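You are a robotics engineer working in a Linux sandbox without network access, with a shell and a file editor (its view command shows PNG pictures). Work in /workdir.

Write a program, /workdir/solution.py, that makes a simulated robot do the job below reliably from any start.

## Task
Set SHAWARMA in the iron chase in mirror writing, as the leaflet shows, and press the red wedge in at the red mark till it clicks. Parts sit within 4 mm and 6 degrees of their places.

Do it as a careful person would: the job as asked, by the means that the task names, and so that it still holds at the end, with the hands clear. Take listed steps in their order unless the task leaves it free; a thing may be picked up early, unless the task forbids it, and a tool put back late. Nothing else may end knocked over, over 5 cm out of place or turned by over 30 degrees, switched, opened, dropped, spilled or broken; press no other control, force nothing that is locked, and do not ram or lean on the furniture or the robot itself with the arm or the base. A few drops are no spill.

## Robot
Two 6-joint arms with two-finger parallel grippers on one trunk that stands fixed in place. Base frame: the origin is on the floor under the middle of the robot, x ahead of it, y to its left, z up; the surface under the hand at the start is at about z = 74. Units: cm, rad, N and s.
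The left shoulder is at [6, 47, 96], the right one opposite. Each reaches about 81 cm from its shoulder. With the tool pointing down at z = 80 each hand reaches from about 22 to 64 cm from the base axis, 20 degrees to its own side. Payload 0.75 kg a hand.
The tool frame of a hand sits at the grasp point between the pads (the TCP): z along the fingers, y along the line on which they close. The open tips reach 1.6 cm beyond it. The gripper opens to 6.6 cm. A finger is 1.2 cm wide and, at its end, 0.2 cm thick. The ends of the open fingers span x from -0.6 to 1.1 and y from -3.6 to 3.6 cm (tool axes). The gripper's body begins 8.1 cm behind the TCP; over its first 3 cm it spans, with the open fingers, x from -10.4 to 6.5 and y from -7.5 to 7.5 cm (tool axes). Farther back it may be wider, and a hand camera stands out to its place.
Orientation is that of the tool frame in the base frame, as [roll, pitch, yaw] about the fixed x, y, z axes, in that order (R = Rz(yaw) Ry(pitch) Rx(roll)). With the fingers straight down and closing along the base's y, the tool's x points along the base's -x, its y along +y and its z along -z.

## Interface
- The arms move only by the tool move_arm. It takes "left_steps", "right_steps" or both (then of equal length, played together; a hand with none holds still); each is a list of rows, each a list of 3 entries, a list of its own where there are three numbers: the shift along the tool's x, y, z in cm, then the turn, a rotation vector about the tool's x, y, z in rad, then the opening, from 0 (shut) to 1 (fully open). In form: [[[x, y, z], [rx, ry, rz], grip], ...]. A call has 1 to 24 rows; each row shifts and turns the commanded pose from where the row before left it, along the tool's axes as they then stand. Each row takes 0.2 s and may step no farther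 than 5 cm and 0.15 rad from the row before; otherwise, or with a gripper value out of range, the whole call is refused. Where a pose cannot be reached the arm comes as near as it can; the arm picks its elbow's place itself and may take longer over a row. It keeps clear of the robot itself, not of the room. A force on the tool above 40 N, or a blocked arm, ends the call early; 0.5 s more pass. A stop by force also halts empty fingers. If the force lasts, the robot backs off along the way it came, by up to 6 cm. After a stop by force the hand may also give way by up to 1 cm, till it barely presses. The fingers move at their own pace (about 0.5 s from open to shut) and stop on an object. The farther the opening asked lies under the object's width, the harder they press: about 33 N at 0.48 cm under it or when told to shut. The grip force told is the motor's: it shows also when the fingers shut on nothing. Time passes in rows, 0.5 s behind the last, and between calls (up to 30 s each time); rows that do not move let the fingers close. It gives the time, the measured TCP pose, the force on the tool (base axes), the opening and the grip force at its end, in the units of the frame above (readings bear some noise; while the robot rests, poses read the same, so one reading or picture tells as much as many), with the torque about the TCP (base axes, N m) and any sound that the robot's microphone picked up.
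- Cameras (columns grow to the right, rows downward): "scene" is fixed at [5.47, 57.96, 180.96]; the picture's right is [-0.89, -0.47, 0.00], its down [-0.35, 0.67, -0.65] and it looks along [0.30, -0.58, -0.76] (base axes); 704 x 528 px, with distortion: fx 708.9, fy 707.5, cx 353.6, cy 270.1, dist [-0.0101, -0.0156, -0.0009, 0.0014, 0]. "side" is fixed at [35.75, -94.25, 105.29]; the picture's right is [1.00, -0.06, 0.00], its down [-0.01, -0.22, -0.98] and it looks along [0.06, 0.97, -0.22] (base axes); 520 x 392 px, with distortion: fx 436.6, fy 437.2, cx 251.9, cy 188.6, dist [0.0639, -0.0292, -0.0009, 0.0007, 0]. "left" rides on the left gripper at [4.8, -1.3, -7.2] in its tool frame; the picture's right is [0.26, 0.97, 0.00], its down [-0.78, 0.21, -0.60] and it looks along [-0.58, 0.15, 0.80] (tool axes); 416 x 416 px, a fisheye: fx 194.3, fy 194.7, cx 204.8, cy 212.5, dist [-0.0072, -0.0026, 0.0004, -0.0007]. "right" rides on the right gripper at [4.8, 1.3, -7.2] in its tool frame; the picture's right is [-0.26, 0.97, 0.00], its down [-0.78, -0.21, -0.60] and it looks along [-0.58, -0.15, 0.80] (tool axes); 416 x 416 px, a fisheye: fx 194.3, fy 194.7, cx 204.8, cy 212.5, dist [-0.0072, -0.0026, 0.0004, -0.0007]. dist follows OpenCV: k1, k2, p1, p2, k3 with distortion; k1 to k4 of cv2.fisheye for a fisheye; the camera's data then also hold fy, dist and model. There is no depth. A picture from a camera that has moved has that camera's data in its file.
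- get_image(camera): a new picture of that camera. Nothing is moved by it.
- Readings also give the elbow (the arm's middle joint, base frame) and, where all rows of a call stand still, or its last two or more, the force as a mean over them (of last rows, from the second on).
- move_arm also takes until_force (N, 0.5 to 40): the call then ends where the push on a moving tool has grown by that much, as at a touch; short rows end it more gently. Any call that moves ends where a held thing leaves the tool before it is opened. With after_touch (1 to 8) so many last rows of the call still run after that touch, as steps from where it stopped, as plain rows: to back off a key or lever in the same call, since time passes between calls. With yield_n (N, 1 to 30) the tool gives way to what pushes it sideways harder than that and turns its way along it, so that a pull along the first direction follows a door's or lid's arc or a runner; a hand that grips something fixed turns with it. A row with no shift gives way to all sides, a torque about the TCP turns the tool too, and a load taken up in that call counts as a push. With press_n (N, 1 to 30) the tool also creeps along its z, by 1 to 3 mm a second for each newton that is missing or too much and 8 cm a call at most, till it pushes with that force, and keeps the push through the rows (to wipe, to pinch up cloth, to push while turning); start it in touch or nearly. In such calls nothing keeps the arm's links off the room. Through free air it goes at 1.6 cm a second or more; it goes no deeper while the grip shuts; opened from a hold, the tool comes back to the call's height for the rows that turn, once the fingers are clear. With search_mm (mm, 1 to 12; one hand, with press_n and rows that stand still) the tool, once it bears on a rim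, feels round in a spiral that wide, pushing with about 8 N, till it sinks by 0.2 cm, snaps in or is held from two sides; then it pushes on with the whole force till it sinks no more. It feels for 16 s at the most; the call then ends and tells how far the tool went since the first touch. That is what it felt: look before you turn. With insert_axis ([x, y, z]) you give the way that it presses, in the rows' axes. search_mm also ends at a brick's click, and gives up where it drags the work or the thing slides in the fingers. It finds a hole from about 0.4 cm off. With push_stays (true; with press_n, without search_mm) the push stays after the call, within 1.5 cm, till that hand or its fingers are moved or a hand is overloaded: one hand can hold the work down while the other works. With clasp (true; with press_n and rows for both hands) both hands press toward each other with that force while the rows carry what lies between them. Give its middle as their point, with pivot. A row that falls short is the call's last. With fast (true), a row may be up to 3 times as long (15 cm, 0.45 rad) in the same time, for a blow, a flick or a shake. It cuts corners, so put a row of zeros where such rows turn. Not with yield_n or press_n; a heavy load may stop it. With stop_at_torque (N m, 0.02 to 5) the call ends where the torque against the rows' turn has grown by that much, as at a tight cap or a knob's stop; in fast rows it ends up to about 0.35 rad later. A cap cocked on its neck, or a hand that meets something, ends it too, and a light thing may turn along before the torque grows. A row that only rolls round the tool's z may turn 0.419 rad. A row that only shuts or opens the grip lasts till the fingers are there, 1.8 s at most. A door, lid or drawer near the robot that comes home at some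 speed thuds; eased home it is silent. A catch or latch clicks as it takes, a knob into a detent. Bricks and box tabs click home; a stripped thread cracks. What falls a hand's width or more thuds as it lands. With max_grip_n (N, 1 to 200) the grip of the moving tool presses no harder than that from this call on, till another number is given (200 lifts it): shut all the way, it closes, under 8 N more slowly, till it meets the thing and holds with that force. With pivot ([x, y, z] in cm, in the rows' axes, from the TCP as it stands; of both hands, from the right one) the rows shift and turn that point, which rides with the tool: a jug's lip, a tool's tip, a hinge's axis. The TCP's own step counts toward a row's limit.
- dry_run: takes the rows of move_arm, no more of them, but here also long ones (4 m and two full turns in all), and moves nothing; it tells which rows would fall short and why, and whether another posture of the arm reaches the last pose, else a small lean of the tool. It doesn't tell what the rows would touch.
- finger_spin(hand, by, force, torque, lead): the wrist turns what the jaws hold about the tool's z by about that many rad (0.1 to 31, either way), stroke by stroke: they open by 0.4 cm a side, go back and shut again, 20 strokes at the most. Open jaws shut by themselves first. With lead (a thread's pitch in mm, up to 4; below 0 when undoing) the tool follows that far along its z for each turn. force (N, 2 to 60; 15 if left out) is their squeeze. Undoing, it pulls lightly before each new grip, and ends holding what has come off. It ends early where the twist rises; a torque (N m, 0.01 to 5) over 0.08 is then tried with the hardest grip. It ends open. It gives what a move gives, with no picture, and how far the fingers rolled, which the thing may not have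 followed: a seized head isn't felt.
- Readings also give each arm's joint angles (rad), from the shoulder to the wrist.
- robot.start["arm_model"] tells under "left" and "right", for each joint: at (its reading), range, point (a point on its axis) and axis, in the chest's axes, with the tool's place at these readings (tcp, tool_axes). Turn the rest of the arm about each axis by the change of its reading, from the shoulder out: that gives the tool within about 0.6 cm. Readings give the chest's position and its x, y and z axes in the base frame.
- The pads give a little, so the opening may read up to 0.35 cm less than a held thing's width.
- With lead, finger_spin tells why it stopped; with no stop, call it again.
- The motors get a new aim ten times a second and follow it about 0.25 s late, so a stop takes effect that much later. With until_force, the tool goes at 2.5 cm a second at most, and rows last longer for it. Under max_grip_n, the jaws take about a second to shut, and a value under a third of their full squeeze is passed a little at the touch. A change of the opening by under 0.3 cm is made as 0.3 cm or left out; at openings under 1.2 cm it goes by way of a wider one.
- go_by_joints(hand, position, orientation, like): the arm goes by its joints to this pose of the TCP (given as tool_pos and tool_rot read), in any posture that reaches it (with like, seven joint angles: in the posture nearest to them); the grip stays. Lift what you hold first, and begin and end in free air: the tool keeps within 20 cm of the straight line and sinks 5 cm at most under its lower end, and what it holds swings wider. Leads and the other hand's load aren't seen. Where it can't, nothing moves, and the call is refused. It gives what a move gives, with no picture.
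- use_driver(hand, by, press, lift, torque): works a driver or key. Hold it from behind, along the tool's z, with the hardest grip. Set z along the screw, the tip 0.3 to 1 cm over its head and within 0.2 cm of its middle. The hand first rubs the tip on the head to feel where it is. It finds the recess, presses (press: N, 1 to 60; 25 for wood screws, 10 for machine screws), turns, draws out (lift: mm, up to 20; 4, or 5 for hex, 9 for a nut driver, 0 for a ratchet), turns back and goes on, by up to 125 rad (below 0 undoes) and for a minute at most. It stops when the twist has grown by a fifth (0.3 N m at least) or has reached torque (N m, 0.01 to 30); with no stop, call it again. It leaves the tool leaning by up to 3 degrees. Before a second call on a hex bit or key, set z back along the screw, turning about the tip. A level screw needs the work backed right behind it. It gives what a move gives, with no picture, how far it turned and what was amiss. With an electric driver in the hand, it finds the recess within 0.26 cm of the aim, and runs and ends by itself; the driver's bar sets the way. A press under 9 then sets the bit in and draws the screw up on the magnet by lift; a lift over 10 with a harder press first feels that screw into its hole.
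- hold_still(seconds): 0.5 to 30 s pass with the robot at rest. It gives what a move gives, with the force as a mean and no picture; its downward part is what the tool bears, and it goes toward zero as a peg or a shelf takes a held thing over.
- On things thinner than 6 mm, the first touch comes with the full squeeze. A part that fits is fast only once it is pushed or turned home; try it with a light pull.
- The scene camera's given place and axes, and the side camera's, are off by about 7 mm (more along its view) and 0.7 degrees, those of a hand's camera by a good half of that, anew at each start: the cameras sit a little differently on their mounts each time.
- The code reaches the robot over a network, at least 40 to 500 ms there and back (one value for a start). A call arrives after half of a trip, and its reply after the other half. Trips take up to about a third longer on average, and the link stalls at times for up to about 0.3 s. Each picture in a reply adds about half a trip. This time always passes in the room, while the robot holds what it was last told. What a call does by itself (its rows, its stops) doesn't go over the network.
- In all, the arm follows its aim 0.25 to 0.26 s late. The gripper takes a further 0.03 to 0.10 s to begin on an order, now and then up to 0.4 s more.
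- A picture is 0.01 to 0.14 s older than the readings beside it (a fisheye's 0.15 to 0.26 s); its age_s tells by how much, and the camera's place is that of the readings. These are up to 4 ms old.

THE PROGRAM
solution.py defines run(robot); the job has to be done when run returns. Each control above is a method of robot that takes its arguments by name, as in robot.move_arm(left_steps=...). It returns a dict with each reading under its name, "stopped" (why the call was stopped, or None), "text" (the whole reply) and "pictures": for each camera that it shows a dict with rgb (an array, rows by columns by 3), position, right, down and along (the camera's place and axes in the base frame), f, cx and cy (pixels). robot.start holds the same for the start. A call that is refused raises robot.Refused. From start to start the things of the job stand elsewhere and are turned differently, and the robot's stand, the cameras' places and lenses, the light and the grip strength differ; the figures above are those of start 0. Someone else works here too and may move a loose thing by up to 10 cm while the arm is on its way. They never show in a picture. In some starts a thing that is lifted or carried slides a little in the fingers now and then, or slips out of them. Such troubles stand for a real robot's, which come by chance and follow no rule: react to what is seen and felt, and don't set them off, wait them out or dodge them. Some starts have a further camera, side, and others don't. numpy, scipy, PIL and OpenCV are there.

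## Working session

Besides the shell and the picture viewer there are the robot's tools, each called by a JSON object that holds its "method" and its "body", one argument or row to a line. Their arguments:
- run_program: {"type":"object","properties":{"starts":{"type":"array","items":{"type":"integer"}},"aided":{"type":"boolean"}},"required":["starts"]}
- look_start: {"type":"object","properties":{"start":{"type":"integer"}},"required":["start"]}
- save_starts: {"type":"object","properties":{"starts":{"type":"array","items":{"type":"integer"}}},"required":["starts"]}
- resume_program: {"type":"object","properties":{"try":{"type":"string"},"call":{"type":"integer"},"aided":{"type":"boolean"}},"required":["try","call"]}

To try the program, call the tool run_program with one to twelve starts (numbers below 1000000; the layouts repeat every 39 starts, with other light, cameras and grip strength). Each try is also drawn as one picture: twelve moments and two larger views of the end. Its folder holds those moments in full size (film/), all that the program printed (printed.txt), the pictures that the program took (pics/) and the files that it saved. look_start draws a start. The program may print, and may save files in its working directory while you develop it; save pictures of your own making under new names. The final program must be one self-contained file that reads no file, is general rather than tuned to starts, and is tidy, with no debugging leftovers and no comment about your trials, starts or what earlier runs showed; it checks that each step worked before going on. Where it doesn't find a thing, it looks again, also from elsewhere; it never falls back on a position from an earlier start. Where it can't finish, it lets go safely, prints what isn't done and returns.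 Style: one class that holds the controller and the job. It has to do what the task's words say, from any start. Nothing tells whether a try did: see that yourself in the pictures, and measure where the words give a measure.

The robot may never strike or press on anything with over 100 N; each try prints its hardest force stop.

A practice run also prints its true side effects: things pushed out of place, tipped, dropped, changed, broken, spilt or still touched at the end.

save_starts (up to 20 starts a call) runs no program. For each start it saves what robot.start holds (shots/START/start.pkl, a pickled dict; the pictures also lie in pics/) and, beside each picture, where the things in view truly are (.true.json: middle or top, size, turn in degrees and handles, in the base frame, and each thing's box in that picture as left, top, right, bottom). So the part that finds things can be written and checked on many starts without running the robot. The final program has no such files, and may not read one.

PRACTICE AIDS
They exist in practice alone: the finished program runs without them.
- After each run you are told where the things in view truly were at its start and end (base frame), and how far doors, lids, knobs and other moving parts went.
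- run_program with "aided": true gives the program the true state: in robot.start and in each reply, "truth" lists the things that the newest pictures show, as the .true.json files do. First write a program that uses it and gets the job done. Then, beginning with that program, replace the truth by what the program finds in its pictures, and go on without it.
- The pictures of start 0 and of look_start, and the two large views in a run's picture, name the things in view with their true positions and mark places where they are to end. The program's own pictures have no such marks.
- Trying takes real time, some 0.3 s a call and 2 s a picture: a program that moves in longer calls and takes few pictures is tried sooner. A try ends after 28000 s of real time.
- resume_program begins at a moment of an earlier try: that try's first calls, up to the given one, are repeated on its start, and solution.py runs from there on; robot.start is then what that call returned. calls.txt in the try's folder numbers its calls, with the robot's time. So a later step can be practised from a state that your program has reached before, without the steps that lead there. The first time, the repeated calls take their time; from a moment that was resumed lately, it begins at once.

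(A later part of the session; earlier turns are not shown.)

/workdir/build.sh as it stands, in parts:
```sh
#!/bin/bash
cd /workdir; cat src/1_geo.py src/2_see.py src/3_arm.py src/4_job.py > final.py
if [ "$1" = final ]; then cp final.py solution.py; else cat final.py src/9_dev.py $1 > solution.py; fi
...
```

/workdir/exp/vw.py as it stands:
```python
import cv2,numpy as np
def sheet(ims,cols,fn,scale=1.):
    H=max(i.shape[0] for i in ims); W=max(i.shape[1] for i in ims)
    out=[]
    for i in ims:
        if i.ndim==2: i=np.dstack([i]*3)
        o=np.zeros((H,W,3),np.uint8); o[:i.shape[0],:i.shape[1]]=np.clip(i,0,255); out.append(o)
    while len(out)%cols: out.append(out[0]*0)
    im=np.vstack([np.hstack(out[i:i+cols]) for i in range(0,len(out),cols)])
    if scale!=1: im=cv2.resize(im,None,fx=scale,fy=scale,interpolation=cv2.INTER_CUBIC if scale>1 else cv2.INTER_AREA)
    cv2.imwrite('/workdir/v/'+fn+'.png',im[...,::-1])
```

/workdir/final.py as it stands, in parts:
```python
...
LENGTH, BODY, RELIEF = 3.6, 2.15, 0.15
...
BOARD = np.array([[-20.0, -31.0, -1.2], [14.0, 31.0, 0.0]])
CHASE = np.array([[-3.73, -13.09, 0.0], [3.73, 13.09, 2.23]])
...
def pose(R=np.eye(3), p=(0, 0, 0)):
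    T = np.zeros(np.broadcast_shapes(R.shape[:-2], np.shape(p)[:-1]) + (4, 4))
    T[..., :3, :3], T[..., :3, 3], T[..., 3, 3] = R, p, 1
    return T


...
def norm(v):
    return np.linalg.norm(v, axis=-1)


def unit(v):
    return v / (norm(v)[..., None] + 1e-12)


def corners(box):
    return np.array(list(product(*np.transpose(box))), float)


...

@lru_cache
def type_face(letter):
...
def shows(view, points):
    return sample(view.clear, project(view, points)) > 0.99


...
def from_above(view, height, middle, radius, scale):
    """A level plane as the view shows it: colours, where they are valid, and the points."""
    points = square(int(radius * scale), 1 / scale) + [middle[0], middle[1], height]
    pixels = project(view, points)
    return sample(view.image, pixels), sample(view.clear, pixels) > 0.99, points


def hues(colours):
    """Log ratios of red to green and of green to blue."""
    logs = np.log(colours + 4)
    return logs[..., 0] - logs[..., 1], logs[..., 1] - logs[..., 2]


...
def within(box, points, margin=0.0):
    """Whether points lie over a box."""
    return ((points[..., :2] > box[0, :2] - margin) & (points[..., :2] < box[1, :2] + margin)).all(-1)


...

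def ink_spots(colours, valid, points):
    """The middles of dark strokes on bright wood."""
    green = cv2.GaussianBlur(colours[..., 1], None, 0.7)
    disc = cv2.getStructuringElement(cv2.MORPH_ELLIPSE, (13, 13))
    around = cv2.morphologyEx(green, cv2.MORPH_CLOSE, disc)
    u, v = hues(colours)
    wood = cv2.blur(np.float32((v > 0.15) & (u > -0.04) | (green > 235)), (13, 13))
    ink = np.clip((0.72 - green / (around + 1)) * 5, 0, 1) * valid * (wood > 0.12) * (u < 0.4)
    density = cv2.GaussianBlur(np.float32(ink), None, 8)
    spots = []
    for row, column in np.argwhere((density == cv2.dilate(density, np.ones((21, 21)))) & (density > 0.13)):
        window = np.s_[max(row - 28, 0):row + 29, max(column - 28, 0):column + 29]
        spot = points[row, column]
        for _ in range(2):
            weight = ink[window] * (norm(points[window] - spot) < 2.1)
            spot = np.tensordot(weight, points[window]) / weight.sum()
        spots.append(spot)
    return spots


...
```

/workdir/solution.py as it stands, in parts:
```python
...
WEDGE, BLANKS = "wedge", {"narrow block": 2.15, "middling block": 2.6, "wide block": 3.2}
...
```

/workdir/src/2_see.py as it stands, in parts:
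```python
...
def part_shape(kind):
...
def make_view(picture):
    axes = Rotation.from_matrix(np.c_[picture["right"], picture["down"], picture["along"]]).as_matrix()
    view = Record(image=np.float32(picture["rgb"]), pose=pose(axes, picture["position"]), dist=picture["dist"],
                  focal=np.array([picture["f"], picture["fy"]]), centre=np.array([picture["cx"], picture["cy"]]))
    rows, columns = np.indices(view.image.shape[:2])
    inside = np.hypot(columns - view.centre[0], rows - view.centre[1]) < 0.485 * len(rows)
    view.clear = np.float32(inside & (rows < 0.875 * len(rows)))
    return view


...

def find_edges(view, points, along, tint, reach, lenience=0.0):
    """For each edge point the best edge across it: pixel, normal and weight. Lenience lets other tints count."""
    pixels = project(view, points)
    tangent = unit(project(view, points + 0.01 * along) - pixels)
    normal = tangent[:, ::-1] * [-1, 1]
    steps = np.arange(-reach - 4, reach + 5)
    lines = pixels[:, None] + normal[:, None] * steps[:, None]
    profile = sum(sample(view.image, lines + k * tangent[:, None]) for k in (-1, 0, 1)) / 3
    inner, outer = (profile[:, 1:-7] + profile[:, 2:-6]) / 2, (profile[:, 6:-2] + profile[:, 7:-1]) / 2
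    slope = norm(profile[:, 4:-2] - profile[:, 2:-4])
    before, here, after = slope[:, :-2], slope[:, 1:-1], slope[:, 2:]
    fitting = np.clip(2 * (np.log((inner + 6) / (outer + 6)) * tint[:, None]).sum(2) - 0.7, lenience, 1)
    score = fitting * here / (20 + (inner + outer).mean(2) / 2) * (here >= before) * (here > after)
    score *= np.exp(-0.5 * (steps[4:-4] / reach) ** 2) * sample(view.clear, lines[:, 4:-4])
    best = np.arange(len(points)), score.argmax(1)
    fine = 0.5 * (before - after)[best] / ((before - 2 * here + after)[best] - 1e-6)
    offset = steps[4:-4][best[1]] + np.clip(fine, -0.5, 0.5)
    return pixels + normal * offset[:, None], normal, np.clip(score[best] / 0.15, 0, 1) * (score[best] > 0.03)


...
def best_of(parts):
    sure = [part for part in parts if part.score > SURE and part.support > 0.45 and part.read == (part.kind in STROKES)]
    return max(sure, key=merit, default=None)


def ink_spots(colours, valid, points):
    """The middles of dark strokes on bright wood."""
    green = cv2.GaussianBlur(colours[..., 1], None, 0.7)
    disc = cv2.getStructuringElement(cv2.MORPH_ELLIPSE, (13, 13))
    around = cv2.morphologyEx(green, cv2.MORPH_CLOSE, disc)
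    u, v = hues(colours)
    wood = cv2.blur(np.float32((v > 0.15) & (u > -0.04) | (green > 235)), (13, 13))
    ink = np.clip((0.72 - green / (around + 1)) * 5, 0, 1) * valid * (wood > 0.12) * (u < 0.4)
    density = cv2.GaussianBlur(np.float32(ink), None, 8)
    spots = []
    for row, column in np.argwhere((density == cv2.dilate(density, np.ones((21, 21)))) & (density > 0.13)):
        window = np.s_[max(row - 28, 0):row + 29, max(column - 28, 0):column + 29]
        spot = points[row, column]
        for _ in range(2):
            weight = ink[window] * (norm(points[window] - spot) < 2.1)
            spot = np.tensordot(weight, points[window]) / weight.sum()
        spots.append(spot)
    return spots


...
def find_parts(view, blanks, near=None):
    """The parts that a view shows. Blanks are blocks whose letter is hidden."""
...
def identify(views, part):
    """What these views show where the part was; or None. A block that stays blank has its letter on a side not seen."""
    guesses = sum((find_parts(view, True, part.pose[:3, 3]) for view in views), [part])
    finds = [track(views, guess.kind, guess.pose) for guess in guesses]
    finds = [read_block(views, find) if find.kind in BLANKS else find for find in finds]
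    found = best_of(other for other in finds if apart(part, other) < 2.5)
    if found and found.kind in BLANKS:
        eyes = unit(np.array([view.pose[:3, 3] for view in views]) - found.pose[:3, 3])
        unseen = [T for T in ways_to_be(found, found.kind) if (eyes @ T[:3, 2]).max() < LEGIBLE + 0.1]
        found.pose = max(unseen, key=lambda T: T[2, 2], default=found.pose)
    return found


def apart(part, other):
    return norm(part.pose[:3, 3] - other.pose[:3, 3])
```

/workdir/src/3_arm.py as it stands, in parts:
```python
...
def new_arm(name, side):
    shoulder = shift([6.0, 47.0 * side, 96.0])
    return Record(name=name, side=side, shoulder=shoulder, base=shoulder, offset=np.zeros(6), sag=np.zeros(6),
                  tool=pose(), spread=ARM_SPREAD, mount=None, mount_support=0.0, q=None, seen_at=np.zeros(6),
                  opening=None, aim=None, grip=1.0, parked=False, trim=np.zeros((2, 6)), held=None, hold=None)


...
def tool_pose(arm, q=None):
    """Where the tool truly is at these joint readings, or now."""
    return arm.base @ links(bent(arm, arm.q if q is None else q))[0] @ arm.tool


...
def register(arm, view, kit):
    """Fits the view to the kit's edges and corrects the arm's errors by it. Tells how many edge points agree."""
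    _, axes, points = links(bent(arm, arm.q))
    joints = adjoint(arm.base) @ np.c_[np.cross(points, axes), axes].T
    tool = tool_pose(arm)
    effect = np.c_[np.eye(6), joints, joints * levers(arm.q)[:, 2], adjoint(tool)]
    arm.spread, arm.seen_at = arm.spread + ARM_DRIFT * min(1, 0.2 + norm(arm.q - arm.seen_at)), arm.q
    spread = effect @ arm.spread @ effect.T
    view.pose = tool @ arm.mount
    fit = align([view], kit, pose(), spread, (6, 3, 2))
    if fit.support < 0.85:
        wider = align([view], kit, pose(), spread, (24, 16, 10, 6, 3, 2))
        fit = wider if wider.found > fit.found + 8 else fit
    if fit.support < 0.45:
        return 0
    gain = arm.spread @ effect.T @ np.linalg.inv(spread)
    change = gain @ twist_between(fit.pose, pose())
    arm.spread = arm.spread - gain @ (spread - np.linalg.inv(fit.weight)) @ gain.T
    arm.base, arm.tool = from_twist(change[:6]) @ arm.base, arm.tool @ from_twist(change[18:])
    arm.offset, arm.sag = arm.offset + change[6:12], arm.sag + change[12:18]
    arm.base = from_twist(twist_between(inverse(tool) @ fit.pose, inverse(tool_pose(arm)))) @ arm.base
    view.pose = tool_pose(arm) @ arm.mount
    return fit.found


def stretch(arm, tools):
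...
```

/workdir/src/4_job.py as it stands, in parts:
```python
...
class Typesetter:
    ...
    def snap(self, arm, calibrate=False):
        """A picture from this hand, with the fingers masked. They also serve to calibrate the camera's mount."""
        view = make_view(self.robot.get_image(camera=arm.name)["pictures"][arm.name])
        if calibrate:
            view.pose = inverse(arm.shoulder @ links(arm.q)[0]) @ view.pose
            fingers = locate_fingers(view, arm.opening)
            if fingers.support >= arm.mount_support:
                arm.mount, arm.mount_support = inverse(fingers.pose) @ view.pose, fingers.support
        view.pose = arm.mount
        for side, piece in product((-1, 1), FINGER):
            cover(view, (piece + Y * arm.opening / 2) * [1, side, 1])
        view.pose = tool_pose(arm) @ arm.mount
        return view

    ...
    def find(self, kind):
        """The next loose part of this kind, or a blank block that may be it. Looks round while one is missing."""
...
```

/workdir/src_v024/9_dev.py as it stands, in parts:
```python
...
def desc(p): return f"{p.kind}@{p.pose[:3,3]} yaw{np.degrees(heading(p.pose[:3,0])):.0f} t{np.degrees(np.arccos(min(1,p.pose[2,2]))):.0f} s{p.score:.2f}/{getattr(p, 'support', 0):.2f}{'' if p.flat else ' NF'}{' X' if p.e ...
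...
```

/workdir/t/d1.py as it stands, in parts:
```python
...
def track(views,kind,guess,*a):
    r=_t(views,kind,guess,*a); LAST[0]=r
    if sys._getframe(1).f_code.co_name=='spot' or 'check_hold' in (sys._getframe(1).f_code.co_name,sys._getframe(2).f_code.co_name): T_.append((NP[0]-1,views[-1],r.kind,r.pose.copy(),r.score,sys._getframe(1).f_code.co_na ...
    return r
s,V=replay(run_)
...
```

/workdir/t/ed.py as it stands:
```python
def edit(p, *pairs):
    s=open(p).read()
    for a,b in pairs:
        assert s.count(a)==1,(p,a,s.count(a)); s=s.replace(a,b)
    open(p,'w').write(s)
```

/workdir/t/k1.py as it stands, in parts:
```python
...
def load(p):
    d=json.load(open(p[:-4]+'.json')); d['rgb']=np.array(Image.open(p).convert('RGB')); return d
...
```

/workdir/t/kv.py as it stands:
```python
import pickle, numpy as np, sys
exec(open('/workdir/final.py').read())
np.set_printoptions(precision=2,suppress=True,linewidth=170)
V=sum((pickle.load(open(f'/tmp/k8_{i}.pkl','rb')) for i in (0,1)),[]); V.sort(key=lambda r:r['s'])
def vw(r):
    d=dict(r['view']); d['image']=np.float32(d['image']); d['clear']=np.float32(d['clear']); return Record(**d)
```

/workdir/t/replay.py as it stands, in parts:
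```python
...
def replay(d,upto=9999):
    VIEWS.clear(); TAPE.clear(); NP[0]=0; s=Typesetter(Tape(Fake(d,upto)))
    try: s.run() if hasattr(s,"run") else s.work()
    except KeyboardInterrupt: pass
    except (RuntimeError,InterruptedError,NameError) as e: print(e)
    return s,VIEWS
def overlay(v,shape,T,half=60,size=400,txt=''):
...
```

```bash
cd /workdir; cat t/d1.py; cat t/replay.py; ls /tmp/*.pkl | head -50; ls t
```

```text
import os,sys; run_=sys.argv[1]; os.environ['SRC']=f'/workdir/runs/{run_}/solution.py'
exec(open('t/replay.py').read())
EX=[]
_ex=Typesetter.examine
def ex(s,part):
    n=len(VIEWS); p=Record(**vars(part)); _ex(s,part); EX.append((p,n,len(VIEWS)))
Typesetter.examine=ex
T_=[]
_t=track
def track(views,kind,guess,*a):
    r=_t(views,kind,guess,*a); LAST[0]=r
    if sys._getframe(1).f_code.co_name=='spot' or 'check_hold' in (sys._getframe(1).f_code.co_name,sys._getframe(2).f_code.co_name): T_.append((NP[0]-1,views[-1],r.kind,r.pose.copy(),r.score,sys._getframe(1).f_code.co_name,guess.copy(),a))
    return r
s,V=replay(run_)
pickle.dump(T_,open(f't/close_{run_}.pkl','wb'))
pickle.dump((V,EX),open(f't/views_{run_}.pkl','wb'))
print(len(V),len(EX))
"""usage: exec'd; replay(run) -> (job, views); replies come from the tape whatever is asked"""
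import os,glob,sys
os.environ['DEVLOG']='/tmp/replay.txt'
exec(open(os.environ.get('SRC','/workdir/solution.py')).read()); exec(open('/workdir/exp/vw.py').read())
def load(d):
    start,tape,moves=pickle.load(open(f'/workdir/runs/{d}/tape.pkl','rb'))[:3]
    F=sorted((f for f in glob.glob(f'/workdir/runs/{d}/pics/*.png') if '/000_' not in f),key=lambda f:int(f.split('/')[-1].split('_')[0]))
    return start,tape,F
class Fake:
    class Refused(Exception): pass
    def __init__(s,d,upto): s.start,s.tape,s.F=load(d); s.i=0; s.k=0; s.upto=upto
    def __getattr__(s,n):
        def f(**k):
            if s.i>=min(len(s.tape),s.upto): raise KeyboardInterrupt
            m,r=s.tape[s.i]; s.i+=1
            if m!=n: print('diverged at',s.i,m,n); raise KeyboardInterrupt
            if isinstance(r,str): raise s.Refused(r)
            if n=='get_image':
                for p in r['pictures'].values(): p['rgb']=cv2.imread(s.F[s.k])[...,::-1]
                s.k+=1
            return r
        return f
VIEWS=[]
wrap('snap',lambda s,r,c,arm:VIEWS.append(r))
def replay(d,upto=9999):
    VIEWS.clear(); TAPE.clear(); NP[0]=0; s=Typesetter(Tape(Fake(d,upto)))
    try: s.run() if hasattr(s,"run") else s.work()
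    except KeyboardInterrupt: pass
    except (RuntimeError,InterruptedError,NameError) as e: print(e)
    return s,VIEWS
def overlay(v,shape,T,half=60,size=400,txt=''):
    c=project(v,T[:3,3]).astype(int) if half<200 else np.array([208,208]); k=size/2/half
    im=np.pad(v.image*(.75+.25*v.clear[...,None]),((half,half),(half,half),(0,0)))[c[1]:c[1]+2*half,c[0]:c[0]+2*half]
    im=cv2.resize(im,(size,size),interpolation=cv2.INTER_CUBIC).clip(0,255).astype(np.uint8)
    P,t,w=outline(shape,(inverse(T)@v.pose)[:3,3]); P=carry(T,P); px,n,wt=find_edges(v,P,t@T[:3,:3].T,w,2); uv=project(v,P)
    for u,ok,sh in zip(uv,(wt>.2)&(abs(((px-uv)*n).sum(1))<1.2),shows(v,P)):
        if sh: cv2.circle(im,tuple(((u-c+half+.5)*k).astype(int).tolist()),1,(0,255,0) if ok else (0,80,255),-1)
    cv2.putText(im,txt,(2,14),0,.5,(255,255,255),1)
    return im
/tmp/k4_0.pkl
/tmp/k4_1.pkl
/tmp/k8_0.pkl
/tmp/k8_1.pkl
b1.py
b2.py
b3.py
b4.py
b5.py
blanks.pkl
c1.py
c2.py
close_010_start5.pkl
close_012_start0.pkl
close_012_start3.pkl
close_015_start0.pkl
close_015_start26.pkl
close_015_start27.pkl
close_015_start34.pkl
close_015_start37.pkl
close_015_start9.pkl
close_016_start10.pkl
close_016_start14.pkl
close_016_start2.pkl
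close_016_start31.pkl
close_016_start36.pkl
close_016_start6.pkl
close_018_start15.pkl
close_018_start21.pkl
close_018_start22.pkl
close_018_start27.pkl
close_018_start4.pkl
close_018_start8.pkl
close_019_start26.pkl
close_019_start28.pkl
close_019_start29.pkl
close_019_start3.pkl
close_019_start31.pkl
close_019_start32.pkl
close_019_start35.pkl
close_019_start37.pkl
cmp3.py
d1.py
d2.py
d3.py
d4.py
e4.py
e5.py
ed.py
f1.py
f2.py
g1.py
h1.py
h2.py
h3.py
h4.py
h5.py
holds.pkl
i1.py
i2.py
i3.py
i4.py
i5.py
i6.py
inject.py
k1.py
k2.py
k3.py
k4.py
k5.py
k6.py
k7.py
k8.py
k9.py
kv.py
l1.py
lag.py
lag2.py
lint.py
mkresume.py
p1.py
pv.py
r1.py
r2.py
r3.py
r4.py
r5.py
r6.py
r7.py
r8.py
replay.py
s1.py
state_010_start3_395.b64
tp.py
views_015_start0.pkl
views_015_start26.pkl
views_015_start27.pkl
views_015_start34.pkl
views_015_start37.pkl
views_015_start9.pkl
views_016_start10.pkl
views_016_start14.pkl
views_016_start2.pkl
views_016_start31.pkl
views_016_start36.pkl
views_016_start6.pkl
views_018_start15.pkl
views_018_start21.pkl
views_018_start22.pkl
views_018_start27.pkl
views_018_start4.pkl
views_018_start8.pkl
views_019_start26.pkl
views_019_start28.pkl
views_019_start29.pkl
views_019_start3.pkl
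views_019_start31.pkl
views_019_start32.pkl
views_019_start35.pkl
views_019_start37.pkl
w1.py
w2.py
w3.py
w4.py
w5.py
w6.py
wedge.pkl
```

```bash
cd /workdir; cat > t/k10.py <<'E'
import pickle,sys
exec(open('/workdir/final.py').read())
np.set_printoptions(precision=2,suppress=True,linewidth=170)
for run in ('019_start32','019_start29','019_start3','016_start2','018_start22'):
    V,EX=pickle.load(open(f't/views_{run}.pkl','rb'))
    rows=[]
    for view in V:
        if view is None: continue
        col,val,P=from_above(view,0,(0,0),42,2); u,v=hues(col)
        b=val&within(BOARD,P,-2)&~within(CHASE,P,3)
        yy,xx=np.indices(view.clear.shape); f=(view.clear==0)&(np.hypot(xx-205,yy-212)<185)&(yy<350); fu,fv=hues(view.image)
        left=xx[f].mean()<205
        if b.sum()>100: rows.append([left,np.median(u[b]),np.median(v[b]),np.median(fu[f]),np.median(fv[f]),np.median(col[b][:,1])])
    rows=np.array(rows)
    for l in (0,1):
        r=rows[rows[:,0]==l,1:]; print(run,l,len(r),'first',r[0],'mean',r.mean(0),'std',r.std(0))
E
python t/k10.py
```

```text
019_start32 0 38 first [  0.19   0.25   0.02   0.12 143.62] mean [  0.18   0.24   0.03   0.12 140.89] std [ 0.01  0.01  0.01  0.03 16.45]
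019_start32 1 31 first [  0.18   0.25   0.02   0.14 135.02] mean [  0.19   0.27   0.03   0.14 130.26] std [ 0.01  0.02  0.02  0.02 13.33]
019_start29 0 23 first [ 0.31  0.33  0.07  0.1  94.1 ] mean [  0.29   0.31   0.1    0.13 103.34] std [ 0.01  0.02  0.03  0.04 12.83]
019_start29 1 47 first [  0.28   0.33   0.06   0.11 112.  ] mean [  0.27   0.32   0.08   0.13 116.32] std [0.02 0.03 0.02 0.04 7.63]
019_start3 0 31 first [ 0.33  0.39  0.09  0.13 98.64] mean [  0.32   0.37   0.1    0.13 108.02] std [0.01 0.03 0.01 0.03 8.27]
019_start3 1 101 first [  0.27   0.35   0.04   0.1  103.29] mean [  0.26   0.34   0.06   0.13 113.29] std [ 0.01  0.02  0.02  0.03 10.11]
016_start2 0 44 first [  0.3    0.37   0.05   0.09 102.34] mean [  0.28   0.33   0.07   0.13 111.38] std [0.02 0.04 0.02 0.04 7.18]
016_start2 1 15 first [ 0.33  0.37  0.08  0.11 91.88] mean [  0.31   0.36   0.1    0.15 102.27] std [0.01 0.02 0.02 0.03 7.05]
018_start22 0 21 first [ 0.26  0.36  0.07  0.18 99.7 ] mean [  0.24   0.35   0.08   0.2  114.34] std [0.01 0.02 0.02 0.03 9.15]
018_start22 1 48 first [ 0.24  0.35  0.04  0.16 88.76] mean [ 0.24  0.35  0.06  0.18 95.51] std [ 0.01  0.01  0.02  0.03 11.52]
```

```bash
cd /workdir; cat > t/k11.py <<'E'
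exec(open('t/kv.py').read())
import inspect,glob
src=open('final.py').read(); a=src.index('def ink_spots'); b=src.index('@lru_cache',a); base=src[a:b]
variants={}
for th,dn in ((0.72,0.13),(0.76,0.13),(0.8,0.13),(0.84,0.13),(0.8,0.16),(0.84,0.18),(0.72,0.07)):
    g=dict(globals()); exec(base.replace('0.72',str(th)).replace('density > 0.13',f'density > {dn}'),g); variants[th,dn]=g['ink_spots']
S={k:np.zeros(4,int) for k in variants}; ERR={k:[] for k in variants}
for r in V:
    if r['n']<100: continue
    view=vw(r); eye=view.pose[:3,3]
    L=[np.array(t['centre'])-r['O'] for t in r['all'] if 'letter' in t['name']]
    want=[np.array(t['centre'])-r['O'] for t in r['things'] if 'letter' in t['name'] and t['tilt']<10]
    want=[m for m in want if shows(view,m+corners([[-2.2,-2.2,-1],[2.2,2.2,1.2]])).all() and unit(eye-m)[2]>.68 and norm(eye-m)<36]
    if not want: continue
    c,val,P=from_above(view,BODY,eye,32,10); val&=within(BOARD,P,14)
    for k,f in variants.items():
        sp=f(c,val,P)
        d=[min([norm(s[:2]-m[:2]) for s in sp]+[9]) for m in want]
        S[k]+=[len(want),sum(x<1 for x in d),sum(all(norm(s[:2]-m[:2])>2.5 for m in L) and s[0]<16 for s in sp),sum(s[0]>=16 for s in sp)]
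for k in S: print(k,S[k])
E
time python t/k11.py
```

```text
(0.72, 0.13) [520 475  93  13]
(0.76, 0.13) [520 496 171  24]
(0.8, 0.13) [520 503 360  37]
(0.84, 0.13) [520 508 606  43]
(0.8, 0.16) [520 499 239  30]
(0.84, 0.18) [520 503 378  36]
(0.72, 0.07) [520 499 231  27]
real	0m34.742s
user	0m34.750s
sys	0m0.977s
```

```bash
cd /workdir; cat t/b3.py; cat t/cmp3.py; cat t/i5.py; python t/d1.py 022_start12 | tail -3
```

```text
exec(open('t/replay.py').read())
import time
for f in sorted(glob.glob('t/views_*.pkl')):
  V,EX=pickle.load(open(f,'rb'))
  for p,a,b in EX:
    t0=time.time(); r=(lambda:identify(V[a:b],p))(); print(f[8:-4],b-1,b-a,desc(p),'->',r and desc(r)+' %.2f'%r.support,'%.1fs'%(time.time()-t0))
import re,numpy as np
A=open('/tmp/base.txt').read().split('\n');B=open('/tmp/b.txt').read().split('\n')
def P(l):
    r=l.split('->')[1]; m=re.search(r'([\w ]+)@\[([^]]*)\] yaw(\S+) t(\d+) s(\S+)/(\S+)',r)
    return m and (m[1].strip(),np.array(m[2].split(),float),float(m[4]),float(m[5]))
for a,b in zip(A,B):
    if not a: continue
    p,q=P(a),P(b)
    if bool(p)!=bool(q) or p and (p[0]!=q[0] or np.linalg.norm(p[1]-q[1])>.12 or abs(p[2]-q[2])>3): print(a);print('      NEW',b.split('->')[1])
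exec(open('t/replay.py').read())
track=_track
import collections
D=pickle.load(open('t/blanks.pkl','rb'))
def V(v): return Record(**{**vars(v),'image':np.float32(v.image),'clear':np.float32(v.clear)})
R=collections.defaultdict(str); t0=time.time(); miss=[]; nb=0
for j,(run,i,v,name,near,tilt) in enumerate(D):
    v=V(v); F=find_parts(v if 'def find_parts(view,' in open(os.environ.get('SRC','solution.py')).read() else [v],True)
    f=[p for p in F if norm(p.pose[:3,3]-near)<1.6]
    nb+=sum(p.kind in BLANKS and norm(p.pose[:3,3]-near)>=1.6 for p in F)
    R[run,name,tuple(np.round(near[:2]/3)*3)]+='.' if not f else f[0].kind if f[0].kind in STROKES else 'b'
    if not f: miss.append(j)
for k,r in R.items(): print(k[0],k[1],np.array(k[2]),r)
print('found',len(D)-len(miss),'of',len(D),'other blanks',nb,'%.1fs'%((time.time()-t0)/len(D))); print(miss)
While setting the A: test drop
SHAWARMA is set and the wedge has clicked home.
140 10
```

```bash
cd /workdir; sed -i "s/wrap('snap',lambda s,r,c,arm:VIEWS.append(r))/wrap('snap',lambda s,r,c,arm,**k:VIEWS.append(r))/" t/replay.py
export OMP_NUM_THREADS=1 OPENBLAS_NUM_THREADS=1
(for r in 022_start20 022_start31 022_start5; do python t/d1.py $r | tail -1; done) & (for r in 022_start9 022_start38; do python t/d1.py $r | tail -1; done); wait
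cat > t/k12.py <<'E'
exec(open('t/replay.py').read())
V,EX=pickle.load(open('t/views_022_start12.pkl','rb'))
ims=[]
for p,a,b in EX[:6]:
    print(a,b,desc(p))
    guesses = sum((find_parts(view, True, p.pose[:3, 3]) for view in V[a:b]), [p])
    finds=[track(V[a:b],g.kind,g.pose) for g in guesses]
    for g,f in zip(guesses,finds): print('    ',desc(g),'->',desc(f))
    f=max(finds,key=merit)
    if len(ims)<8: ims+=[overlay(v,part_shape(f.kind),f.pose,50,400) for v in V[a:b]]
while len(ims)%4: ims.append(ims[0]*0)
cv2.imwrite('v/s.png',np.vstack([np.hstack(ims[i:i+4]) for i in range(0,8,4)])[...,::-1])
E
python t/k12.py
```

```text
73 2
98 6
111 6
115 8
65 1
17 19 S@[-20.08  20.59   1.13] yaw174 t16 s0.95/0.98 NF<string>:1414: RuntimeWarning: invalid value encountered in arccos
<string>:1414: RuntimeWarning: invalid value encountered in arccos
Traceback (most recent call last):
  File "/workdir/t/k12.py", line 7, in <module>
    finds=[track(V[a:b],g.kind,g.pose) for g in guesses]
           ~~~~~^^^^^^^^^^^^^^^^^^^^^^
  File "<string>", line 1458, in track
ValueError: call stack is not deep enough
```

View /workdir/v/s.png

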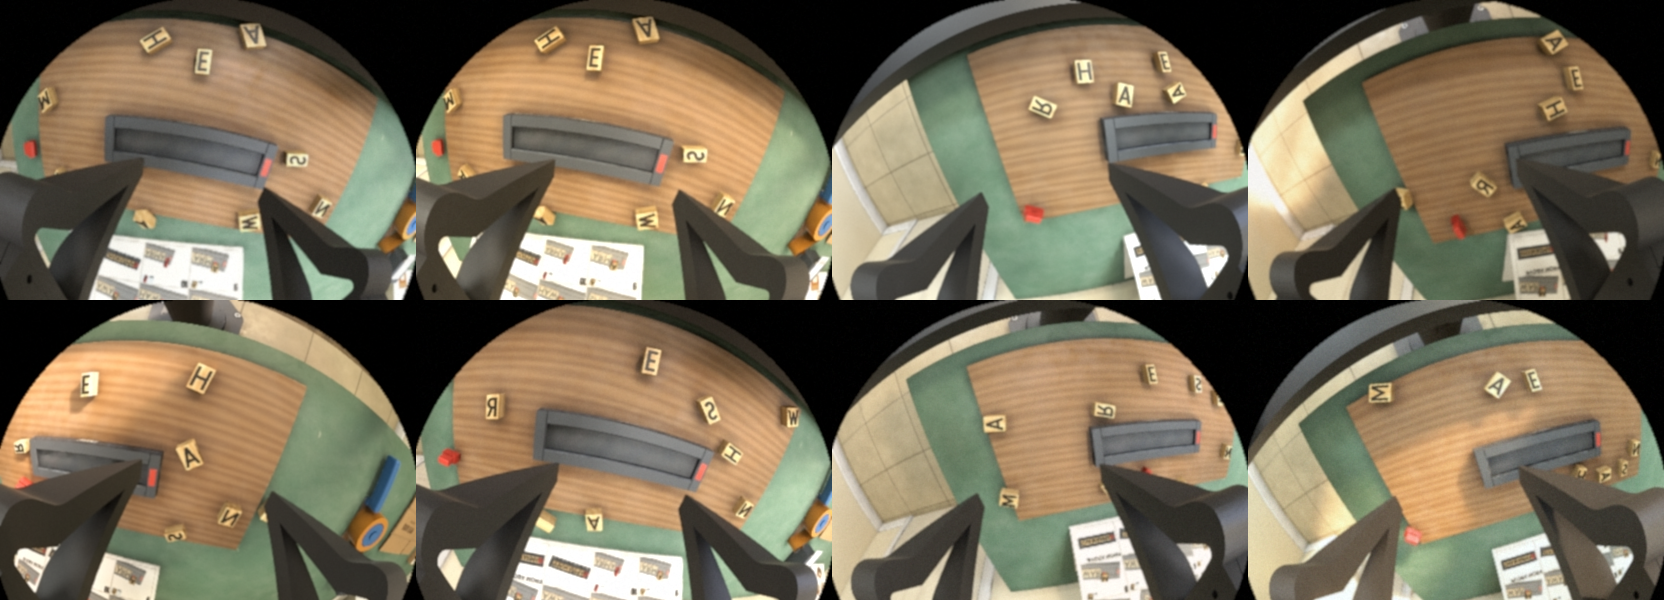

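```bash
cd /workdir; sed -i "1a track=_track" t/k12.py; sed -i "s/EX\[:6\]/EX[1:7]/" t/k12.py; python t/k12.py 2>/dev/null
```

```text
23 25 narrow block@[-10.12   6.6    1.08] yaw54 t90 s1.01/0.90
     narrow block@[-10.12   6.6    1.08] yaw54 t90 s1.01/0.90 -> narrow block@[-10.23   6.62   1.12] yaw-117 t90 s0.75/0.67
     A@[-9.02 10.81  1.09] yaw103 t0 s0.98/0.80 -> A@[-9.02 10.8   1.08] yaw104 t0 s0.97/0.77
     narrow block@[-10.26   6.48   1.01] yaw63 t84 s0.84/0.75 NF -> narrow block@[-10.23   6.62   1.12] yaw-117 t90 s0.75/0.67
     E@[-13.05  -0.01   1.09] yaw-85 t0 s0.97/0.97 -> E@[-13.04  -0.01   1.09] yaw-85 t0 s0.94/0.87
     A@[-9.02 10.82  1.07] yaw104 t0 s0.96/0.78 -> A@[-9.02 10.8   1.08] yaw104 t0 s0.97/0.77
25 27 wide block@[-24.38   4.16   0.9 ] yaw-149 t70 s0.86/0.77 NF
     wide block@[-24.38   4.16   0.9 ] yaw-149 t70 s0.86/0.77 NF -> wide block@[-24.24   4.17   1.08] yaw-168 t75 s0.43/0.38 NF
     H@[-16.67   7.43   1.06] yaw119 t0 s0.98/0.83 -> H@[-16.65   7.4    1.1 ] yaw119 t0 s0.94/0.75
28 30 narrow block@[-10.11   6.64   1.08] yaw42 t90 s1.05/0.94
     narrow block@[-10.11   6.64   1.08] yaw42 t90 s1.05/0.94 -> narrow block@[-10.23   6.63   1.12] yaw-107 t90 s0.75/0.67
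     E@[-13.03   0.01   1.09] yaw-85 t0 s0.97/0.97 -> E@[-13.03   0.01   1.1 ] yaw-85 t0 s0.94/0.87
     A@[-9.01 10.84  1.06] yaw104 t0 s0.94/0.80 -> A@[-9.02 10.8   1.1 ] yaw104 t0 s0.96/0.80
     A@[-9.03 10.8   1.09] yaw104 t0 s0.98/0.80 -> A@[-9.02 10.8   1.1 ] yaw104 t0 s0.96/0.80
     middling block@[-10.26   6.55   0.82] yaw71 t84 s0.84/0.75 NF -> middling block@[-10.22   6.64   0.91] yaw68 t83 s0.69/0.62 NF
31 33 narrow block@[-10.52   7.29   0.14] yaw-178 t89 s0.92/0.82 NF
     narrow block@[-10.52   7.29   0.14] yaw-178 t89 s0.92/0.82 NF -> narrow block@[-10.23   7.5    0.32] yaw-176 t88 s0.43/0.39 NF
     E@[-13.03   0.05   1.14] yaw-85 t0 s0.97/0.98 -> E@[-13.02   0.05   1.11] yaw-85 t0 s0.94/0.89
     A@[-8.99 10.88  1.09] yaw104 t0 s0.97/0.82 -> A@[-9.   10.83  1.12] yaw104 t0 s0.97/0.82
     A@[-9.01 10.82  1.09] yaw103 t0 s0.98/0.83 -> A@[-9.   10.83  1.12] yaw104 t0 s0.97/0.82
     H@[-16.63   7.42   1.07] yaw-62 t0 s0.96/0.71 -> H@[-16.61   7.45   1.11] yaw-62 t0 s0.95/0.73
     middling block@[-10.17   6.69   0.96] yaw65 t83 s0.81/0.72 NF -> middling block@[-10.25   6.56   1.1 ] yaw-133 t90 s0.67/0.60
34 36 narrow block@[-10.09   6.55   1.08] yaw-63 t90 s0.95/0.85
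     narrow block@[-10.09   6.55   1.08] yaw-63 t90 s0.95/0.85 -> narrow block@[-10.23   6.63   1.14] yaw-114 t90 s0.75/0.67
     E@[-13.04   0.01   1.11] yaw-85 t0 s0.97/0.99 -> E@[-13.04   0.01   1.11] yaw-85 t0 s0.95/0.88
     A@[-9.01 10.83  1.08] yaw104 t0 s0.96/0.81 -> A@[-9.04 10.8   1.1 ] yaw104 t0 s0.97/0.82
     A@[-9.05 10.79  1.08] yaw104 t0 s0.98/0.87 -> A@[-9.04 10.8   1.1 ] yaw104 t0 s0.97/0.82
     H@[-16.69   7.41   1.07] yaw118 t0 s0.95/0.67 -> H@[-16.64   7.42   1.09] yaw119 t0 s0.96/0.71
     narrow block@[-10.28   6.51   1.04] yaw73 t96 s0.90/0.80 NF -> narrow block@[-10.23   6.63   1.14] yaw-114 t90 s0.75/0.67
38 42 narrow block@[-9.59  6.96  2.2 ] yaw67 t99 s0.92/0.82 NF
     narrow block@[-9.59  6.96  2.2 ] yaw67 t99 s0.92/0.82 NF -> narrow block@[-9.5   6.77  2.33] yaw65 t99 s0.22/0.20 NF
     A@[-9.02 10.9   1.08] yaw104 t0 s0.98/0.84 -> A@[-9.02 10.81  1.12] yaw105 t0 s0.95/0.82
     E@[-13.01   0.01   1.09] yaw-84 t0 s0.95/0.93 -> E@[-13.03  -0.01   1.08] yaw-85 t0 s0.93/0.82
     H@[-16.64   7.46   1.08] yaw-60 t0 s0.93/0.76 -> H@[-16.63   7.34   1.12] yaw-60 t0 s0.91/0.76
     middling block@[-10.94   6.91   0.  ] yaw140 t89 s1.03/0.92 NF -> middling block@[-10.99   6.79  -0.01] yaw137 t89 s0.32/0.29 NF
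     H@[-16.62   7.3    1.08] yaw119 t0 s0.98/0.78 -> H@[-16.62   7.34   1.12] yaw120 t0 s0.91/0.76
     A@[-8.96 10.74  1.07] yaw104 t0 s0.95/0.97 -> A@[-9.02 10.81  1.12] yaw105 t0 s0.95/0.82
     narrow block@[-10.04   6.38   1.01] yaw-92 t90 s1.08/0.97 -> narrow block@[-10.23   6.6    1.15] yaw-32 t90 s0.72/0.64
     A@[-9.05 10.82  1.09] yaw104 t0 s0.98/0.78 -> A@[-9.02 10.81  1.12] yaw105 t0 s0.95/0.82
     E@[-13.07   0.02   1.08] yaw-85 t0 s0.88/0.80 -> E@[-13.03  -0.01   1.08] yaw-85 t0 s0.93/0.82
     narrow block@[-9.62  6.71  2.06] yaw70 t89 s0.91/0.81 NF -> narrow block@[-9.56  6.65  2.01] yaw71 t88 s0.34/0.30 NF
     E@[-13.02  -0.02   1.12] yaw-85 t0 s0.96/0.95 -> E@[-13.03  -0.01   1.08] yaw-85 t0 s0.93/0.82
     A@[-8.97 10.81  1.08] yaw104 t0 s0.95/0.84 -> A@[-9.02 10.81  1.12] yaw105 t0 s0.95/0.82
     narrow block@[-10.8    5.61   3.11] yaw-110 t77 s0.85/0.76 NF -> narrow block@[-10.78   5.68   3.02] yaw-110 t77 s0.32/0.28 NF
```

View /workdir/v/s.png

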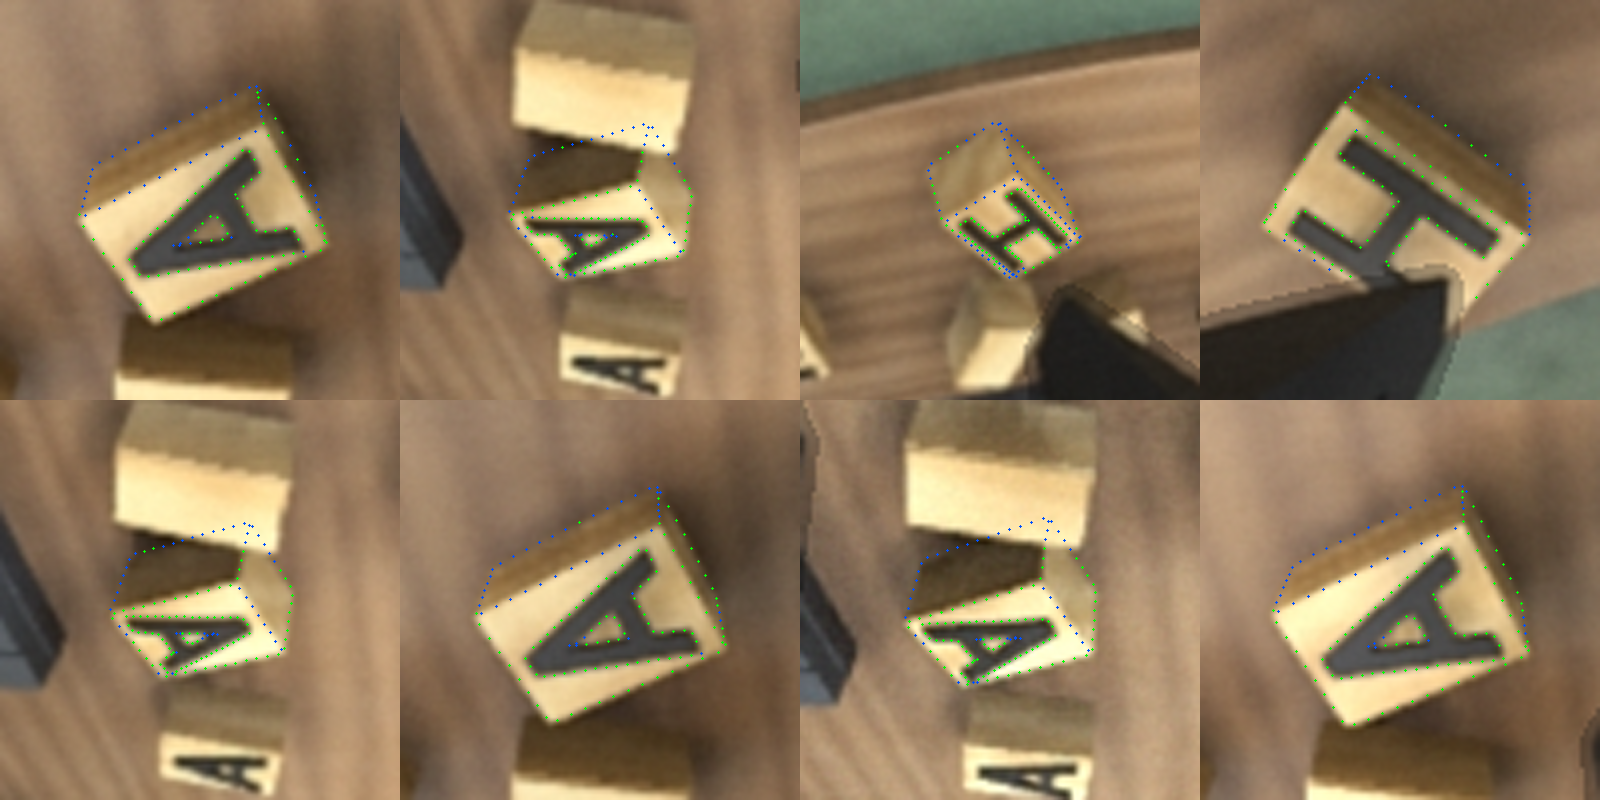

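```bash
cd /workdir; export OMP_NUM_THREADS=1 OPENBLAS_NUM_THREADS=1; cp solution.py /tmp/old_sol.py; python - <<'E'
exec(open('t/ed.py').read())
edit('src/2_see.py',('''    found = best_of(other for other in finds if apart(part, other) < 2.5)
''','''    finds = [find for find in finds if apart(part, find) < 2.5]
    blanks = [find for find in finds if find.kind in BLANKS and find.likely and len(views) > 1]
    found = best_of(finds) or max(blanks, key=merit, default=None)
'''),('(0.72 - green','(0.77 - green'),
('''def find_edges(''','''def white_balance(view):
    """The gains that give the fingers, which are masked in the view, their usual grey."""
    u, v = (np.median(hue[view.lens & (view.clear == 0)]) for hue in hues(view.image))
    return np.exp(np.float32([0.9 * (0.04 - u), 0, 0.7 * (v - 0.11)]))


def find_edges('''),
('''    inside = np.hypot(columns - view.centre[0], rows - view.centre[1]) < 0.485 * len(rows)
    view.clear = np.float32(inside & (rows < 0.875 * len(rows)))
''','''    inside = np.hypot(columns - view.centre[0], rows - view.centre[1]) < 0.485 * len(rows)
    view.lens = inside & (rows < 0.875 * len(rows))
    view.clear = np.float32(view.lens)
'''))
edit('src/4_job.py',('''They also serve to calibrate the camera's mount."""''','''They also tell the camera's mount and colour cast."""'''),
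('''        view.pose = tool_pose(arm) @ arm.mount
        return view

    def look''','''        if calibrate:
            arm.gains = white_balance(view)
        view.image *= arm.gains ** (1 - (view.image / 255) ** 4)
        view.pose = tool_pose(arm) @ arm.mount
        return view

    def look'''))
edit('src/3_arm.py',('''mount_support=0.0, q=None, seen_at=np.zeros(6),
                  opening=None, aim=None, grip=1.0, parked=False, trim=np.zeros((2, 6)), held=None, hold=None)''','''mount_support=0.0, gains=None, seen_at=np.zeros(6),
                  q=None, opening=None, aim=None, grip=1.0, parked=False, trim=np.zeros((2, 6)), held=None, hold=None)'''))
E
./build.sh; (SRC=/tmp/old_sol.py python t/b3.py > /tmp/base.txt 2>/dev/null & python t/b3.py > /tmp/b.txt 2>/dev/null; wait); wc -l /tmp/b.txt /tmp/base.txt; python t/cmp3.py
```

```text
1425 final.py
  125 /tmp/b.txt
  125 /tmp/base.txt
  250 total
022_start12 24 2 narrow block@[-10.12   6.6    1.08] yaw54 t90 s1.01/0.90 -> None 0.8s
      NEW  narrow block@[-10.23   6.62   1.12] yaw-111 t180 s0.75/0.67 0.67 0.8s
022_start12 29 2 narrow block@[-10.11   6.64   1.08] yaw42 t90 s1.05/0.94 -> None 0.9s
      NEW  narrow block@[-10.23   6.63   1.12] yaw70 t180 s0.75/0.67 0.67 1.0s
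022_start12 32 2 narrow block@[-10.52   7.29   0.14] yaw-178 t89 s0.92/0.82 NF -> None 1.0s
      NEW  middling block@[-10.25   6.56   1.1 ] yaw-133 t90 s0.67/0.60 0.60 1.1s
022_start12 35 2 narrow block@[-10.09   6.55   1.08] yaw-63 t90 s0.95/0.85 -> None 0.9s
      NEW  narrow block@[-10.23   6.63   1.14] yaw69 t180 s0.75/0.67 0.67 0.9s
022_start12 41 4 narrow block@[-9.59  6.96  2.2 ] yaw67 t99 s0.92/0.82 NF -> None 2.3s
      NEW  narrow block@[-10.23   6.6    1.15] yaw-110 t180 s0.72/0.64 0.64 2.3s
```

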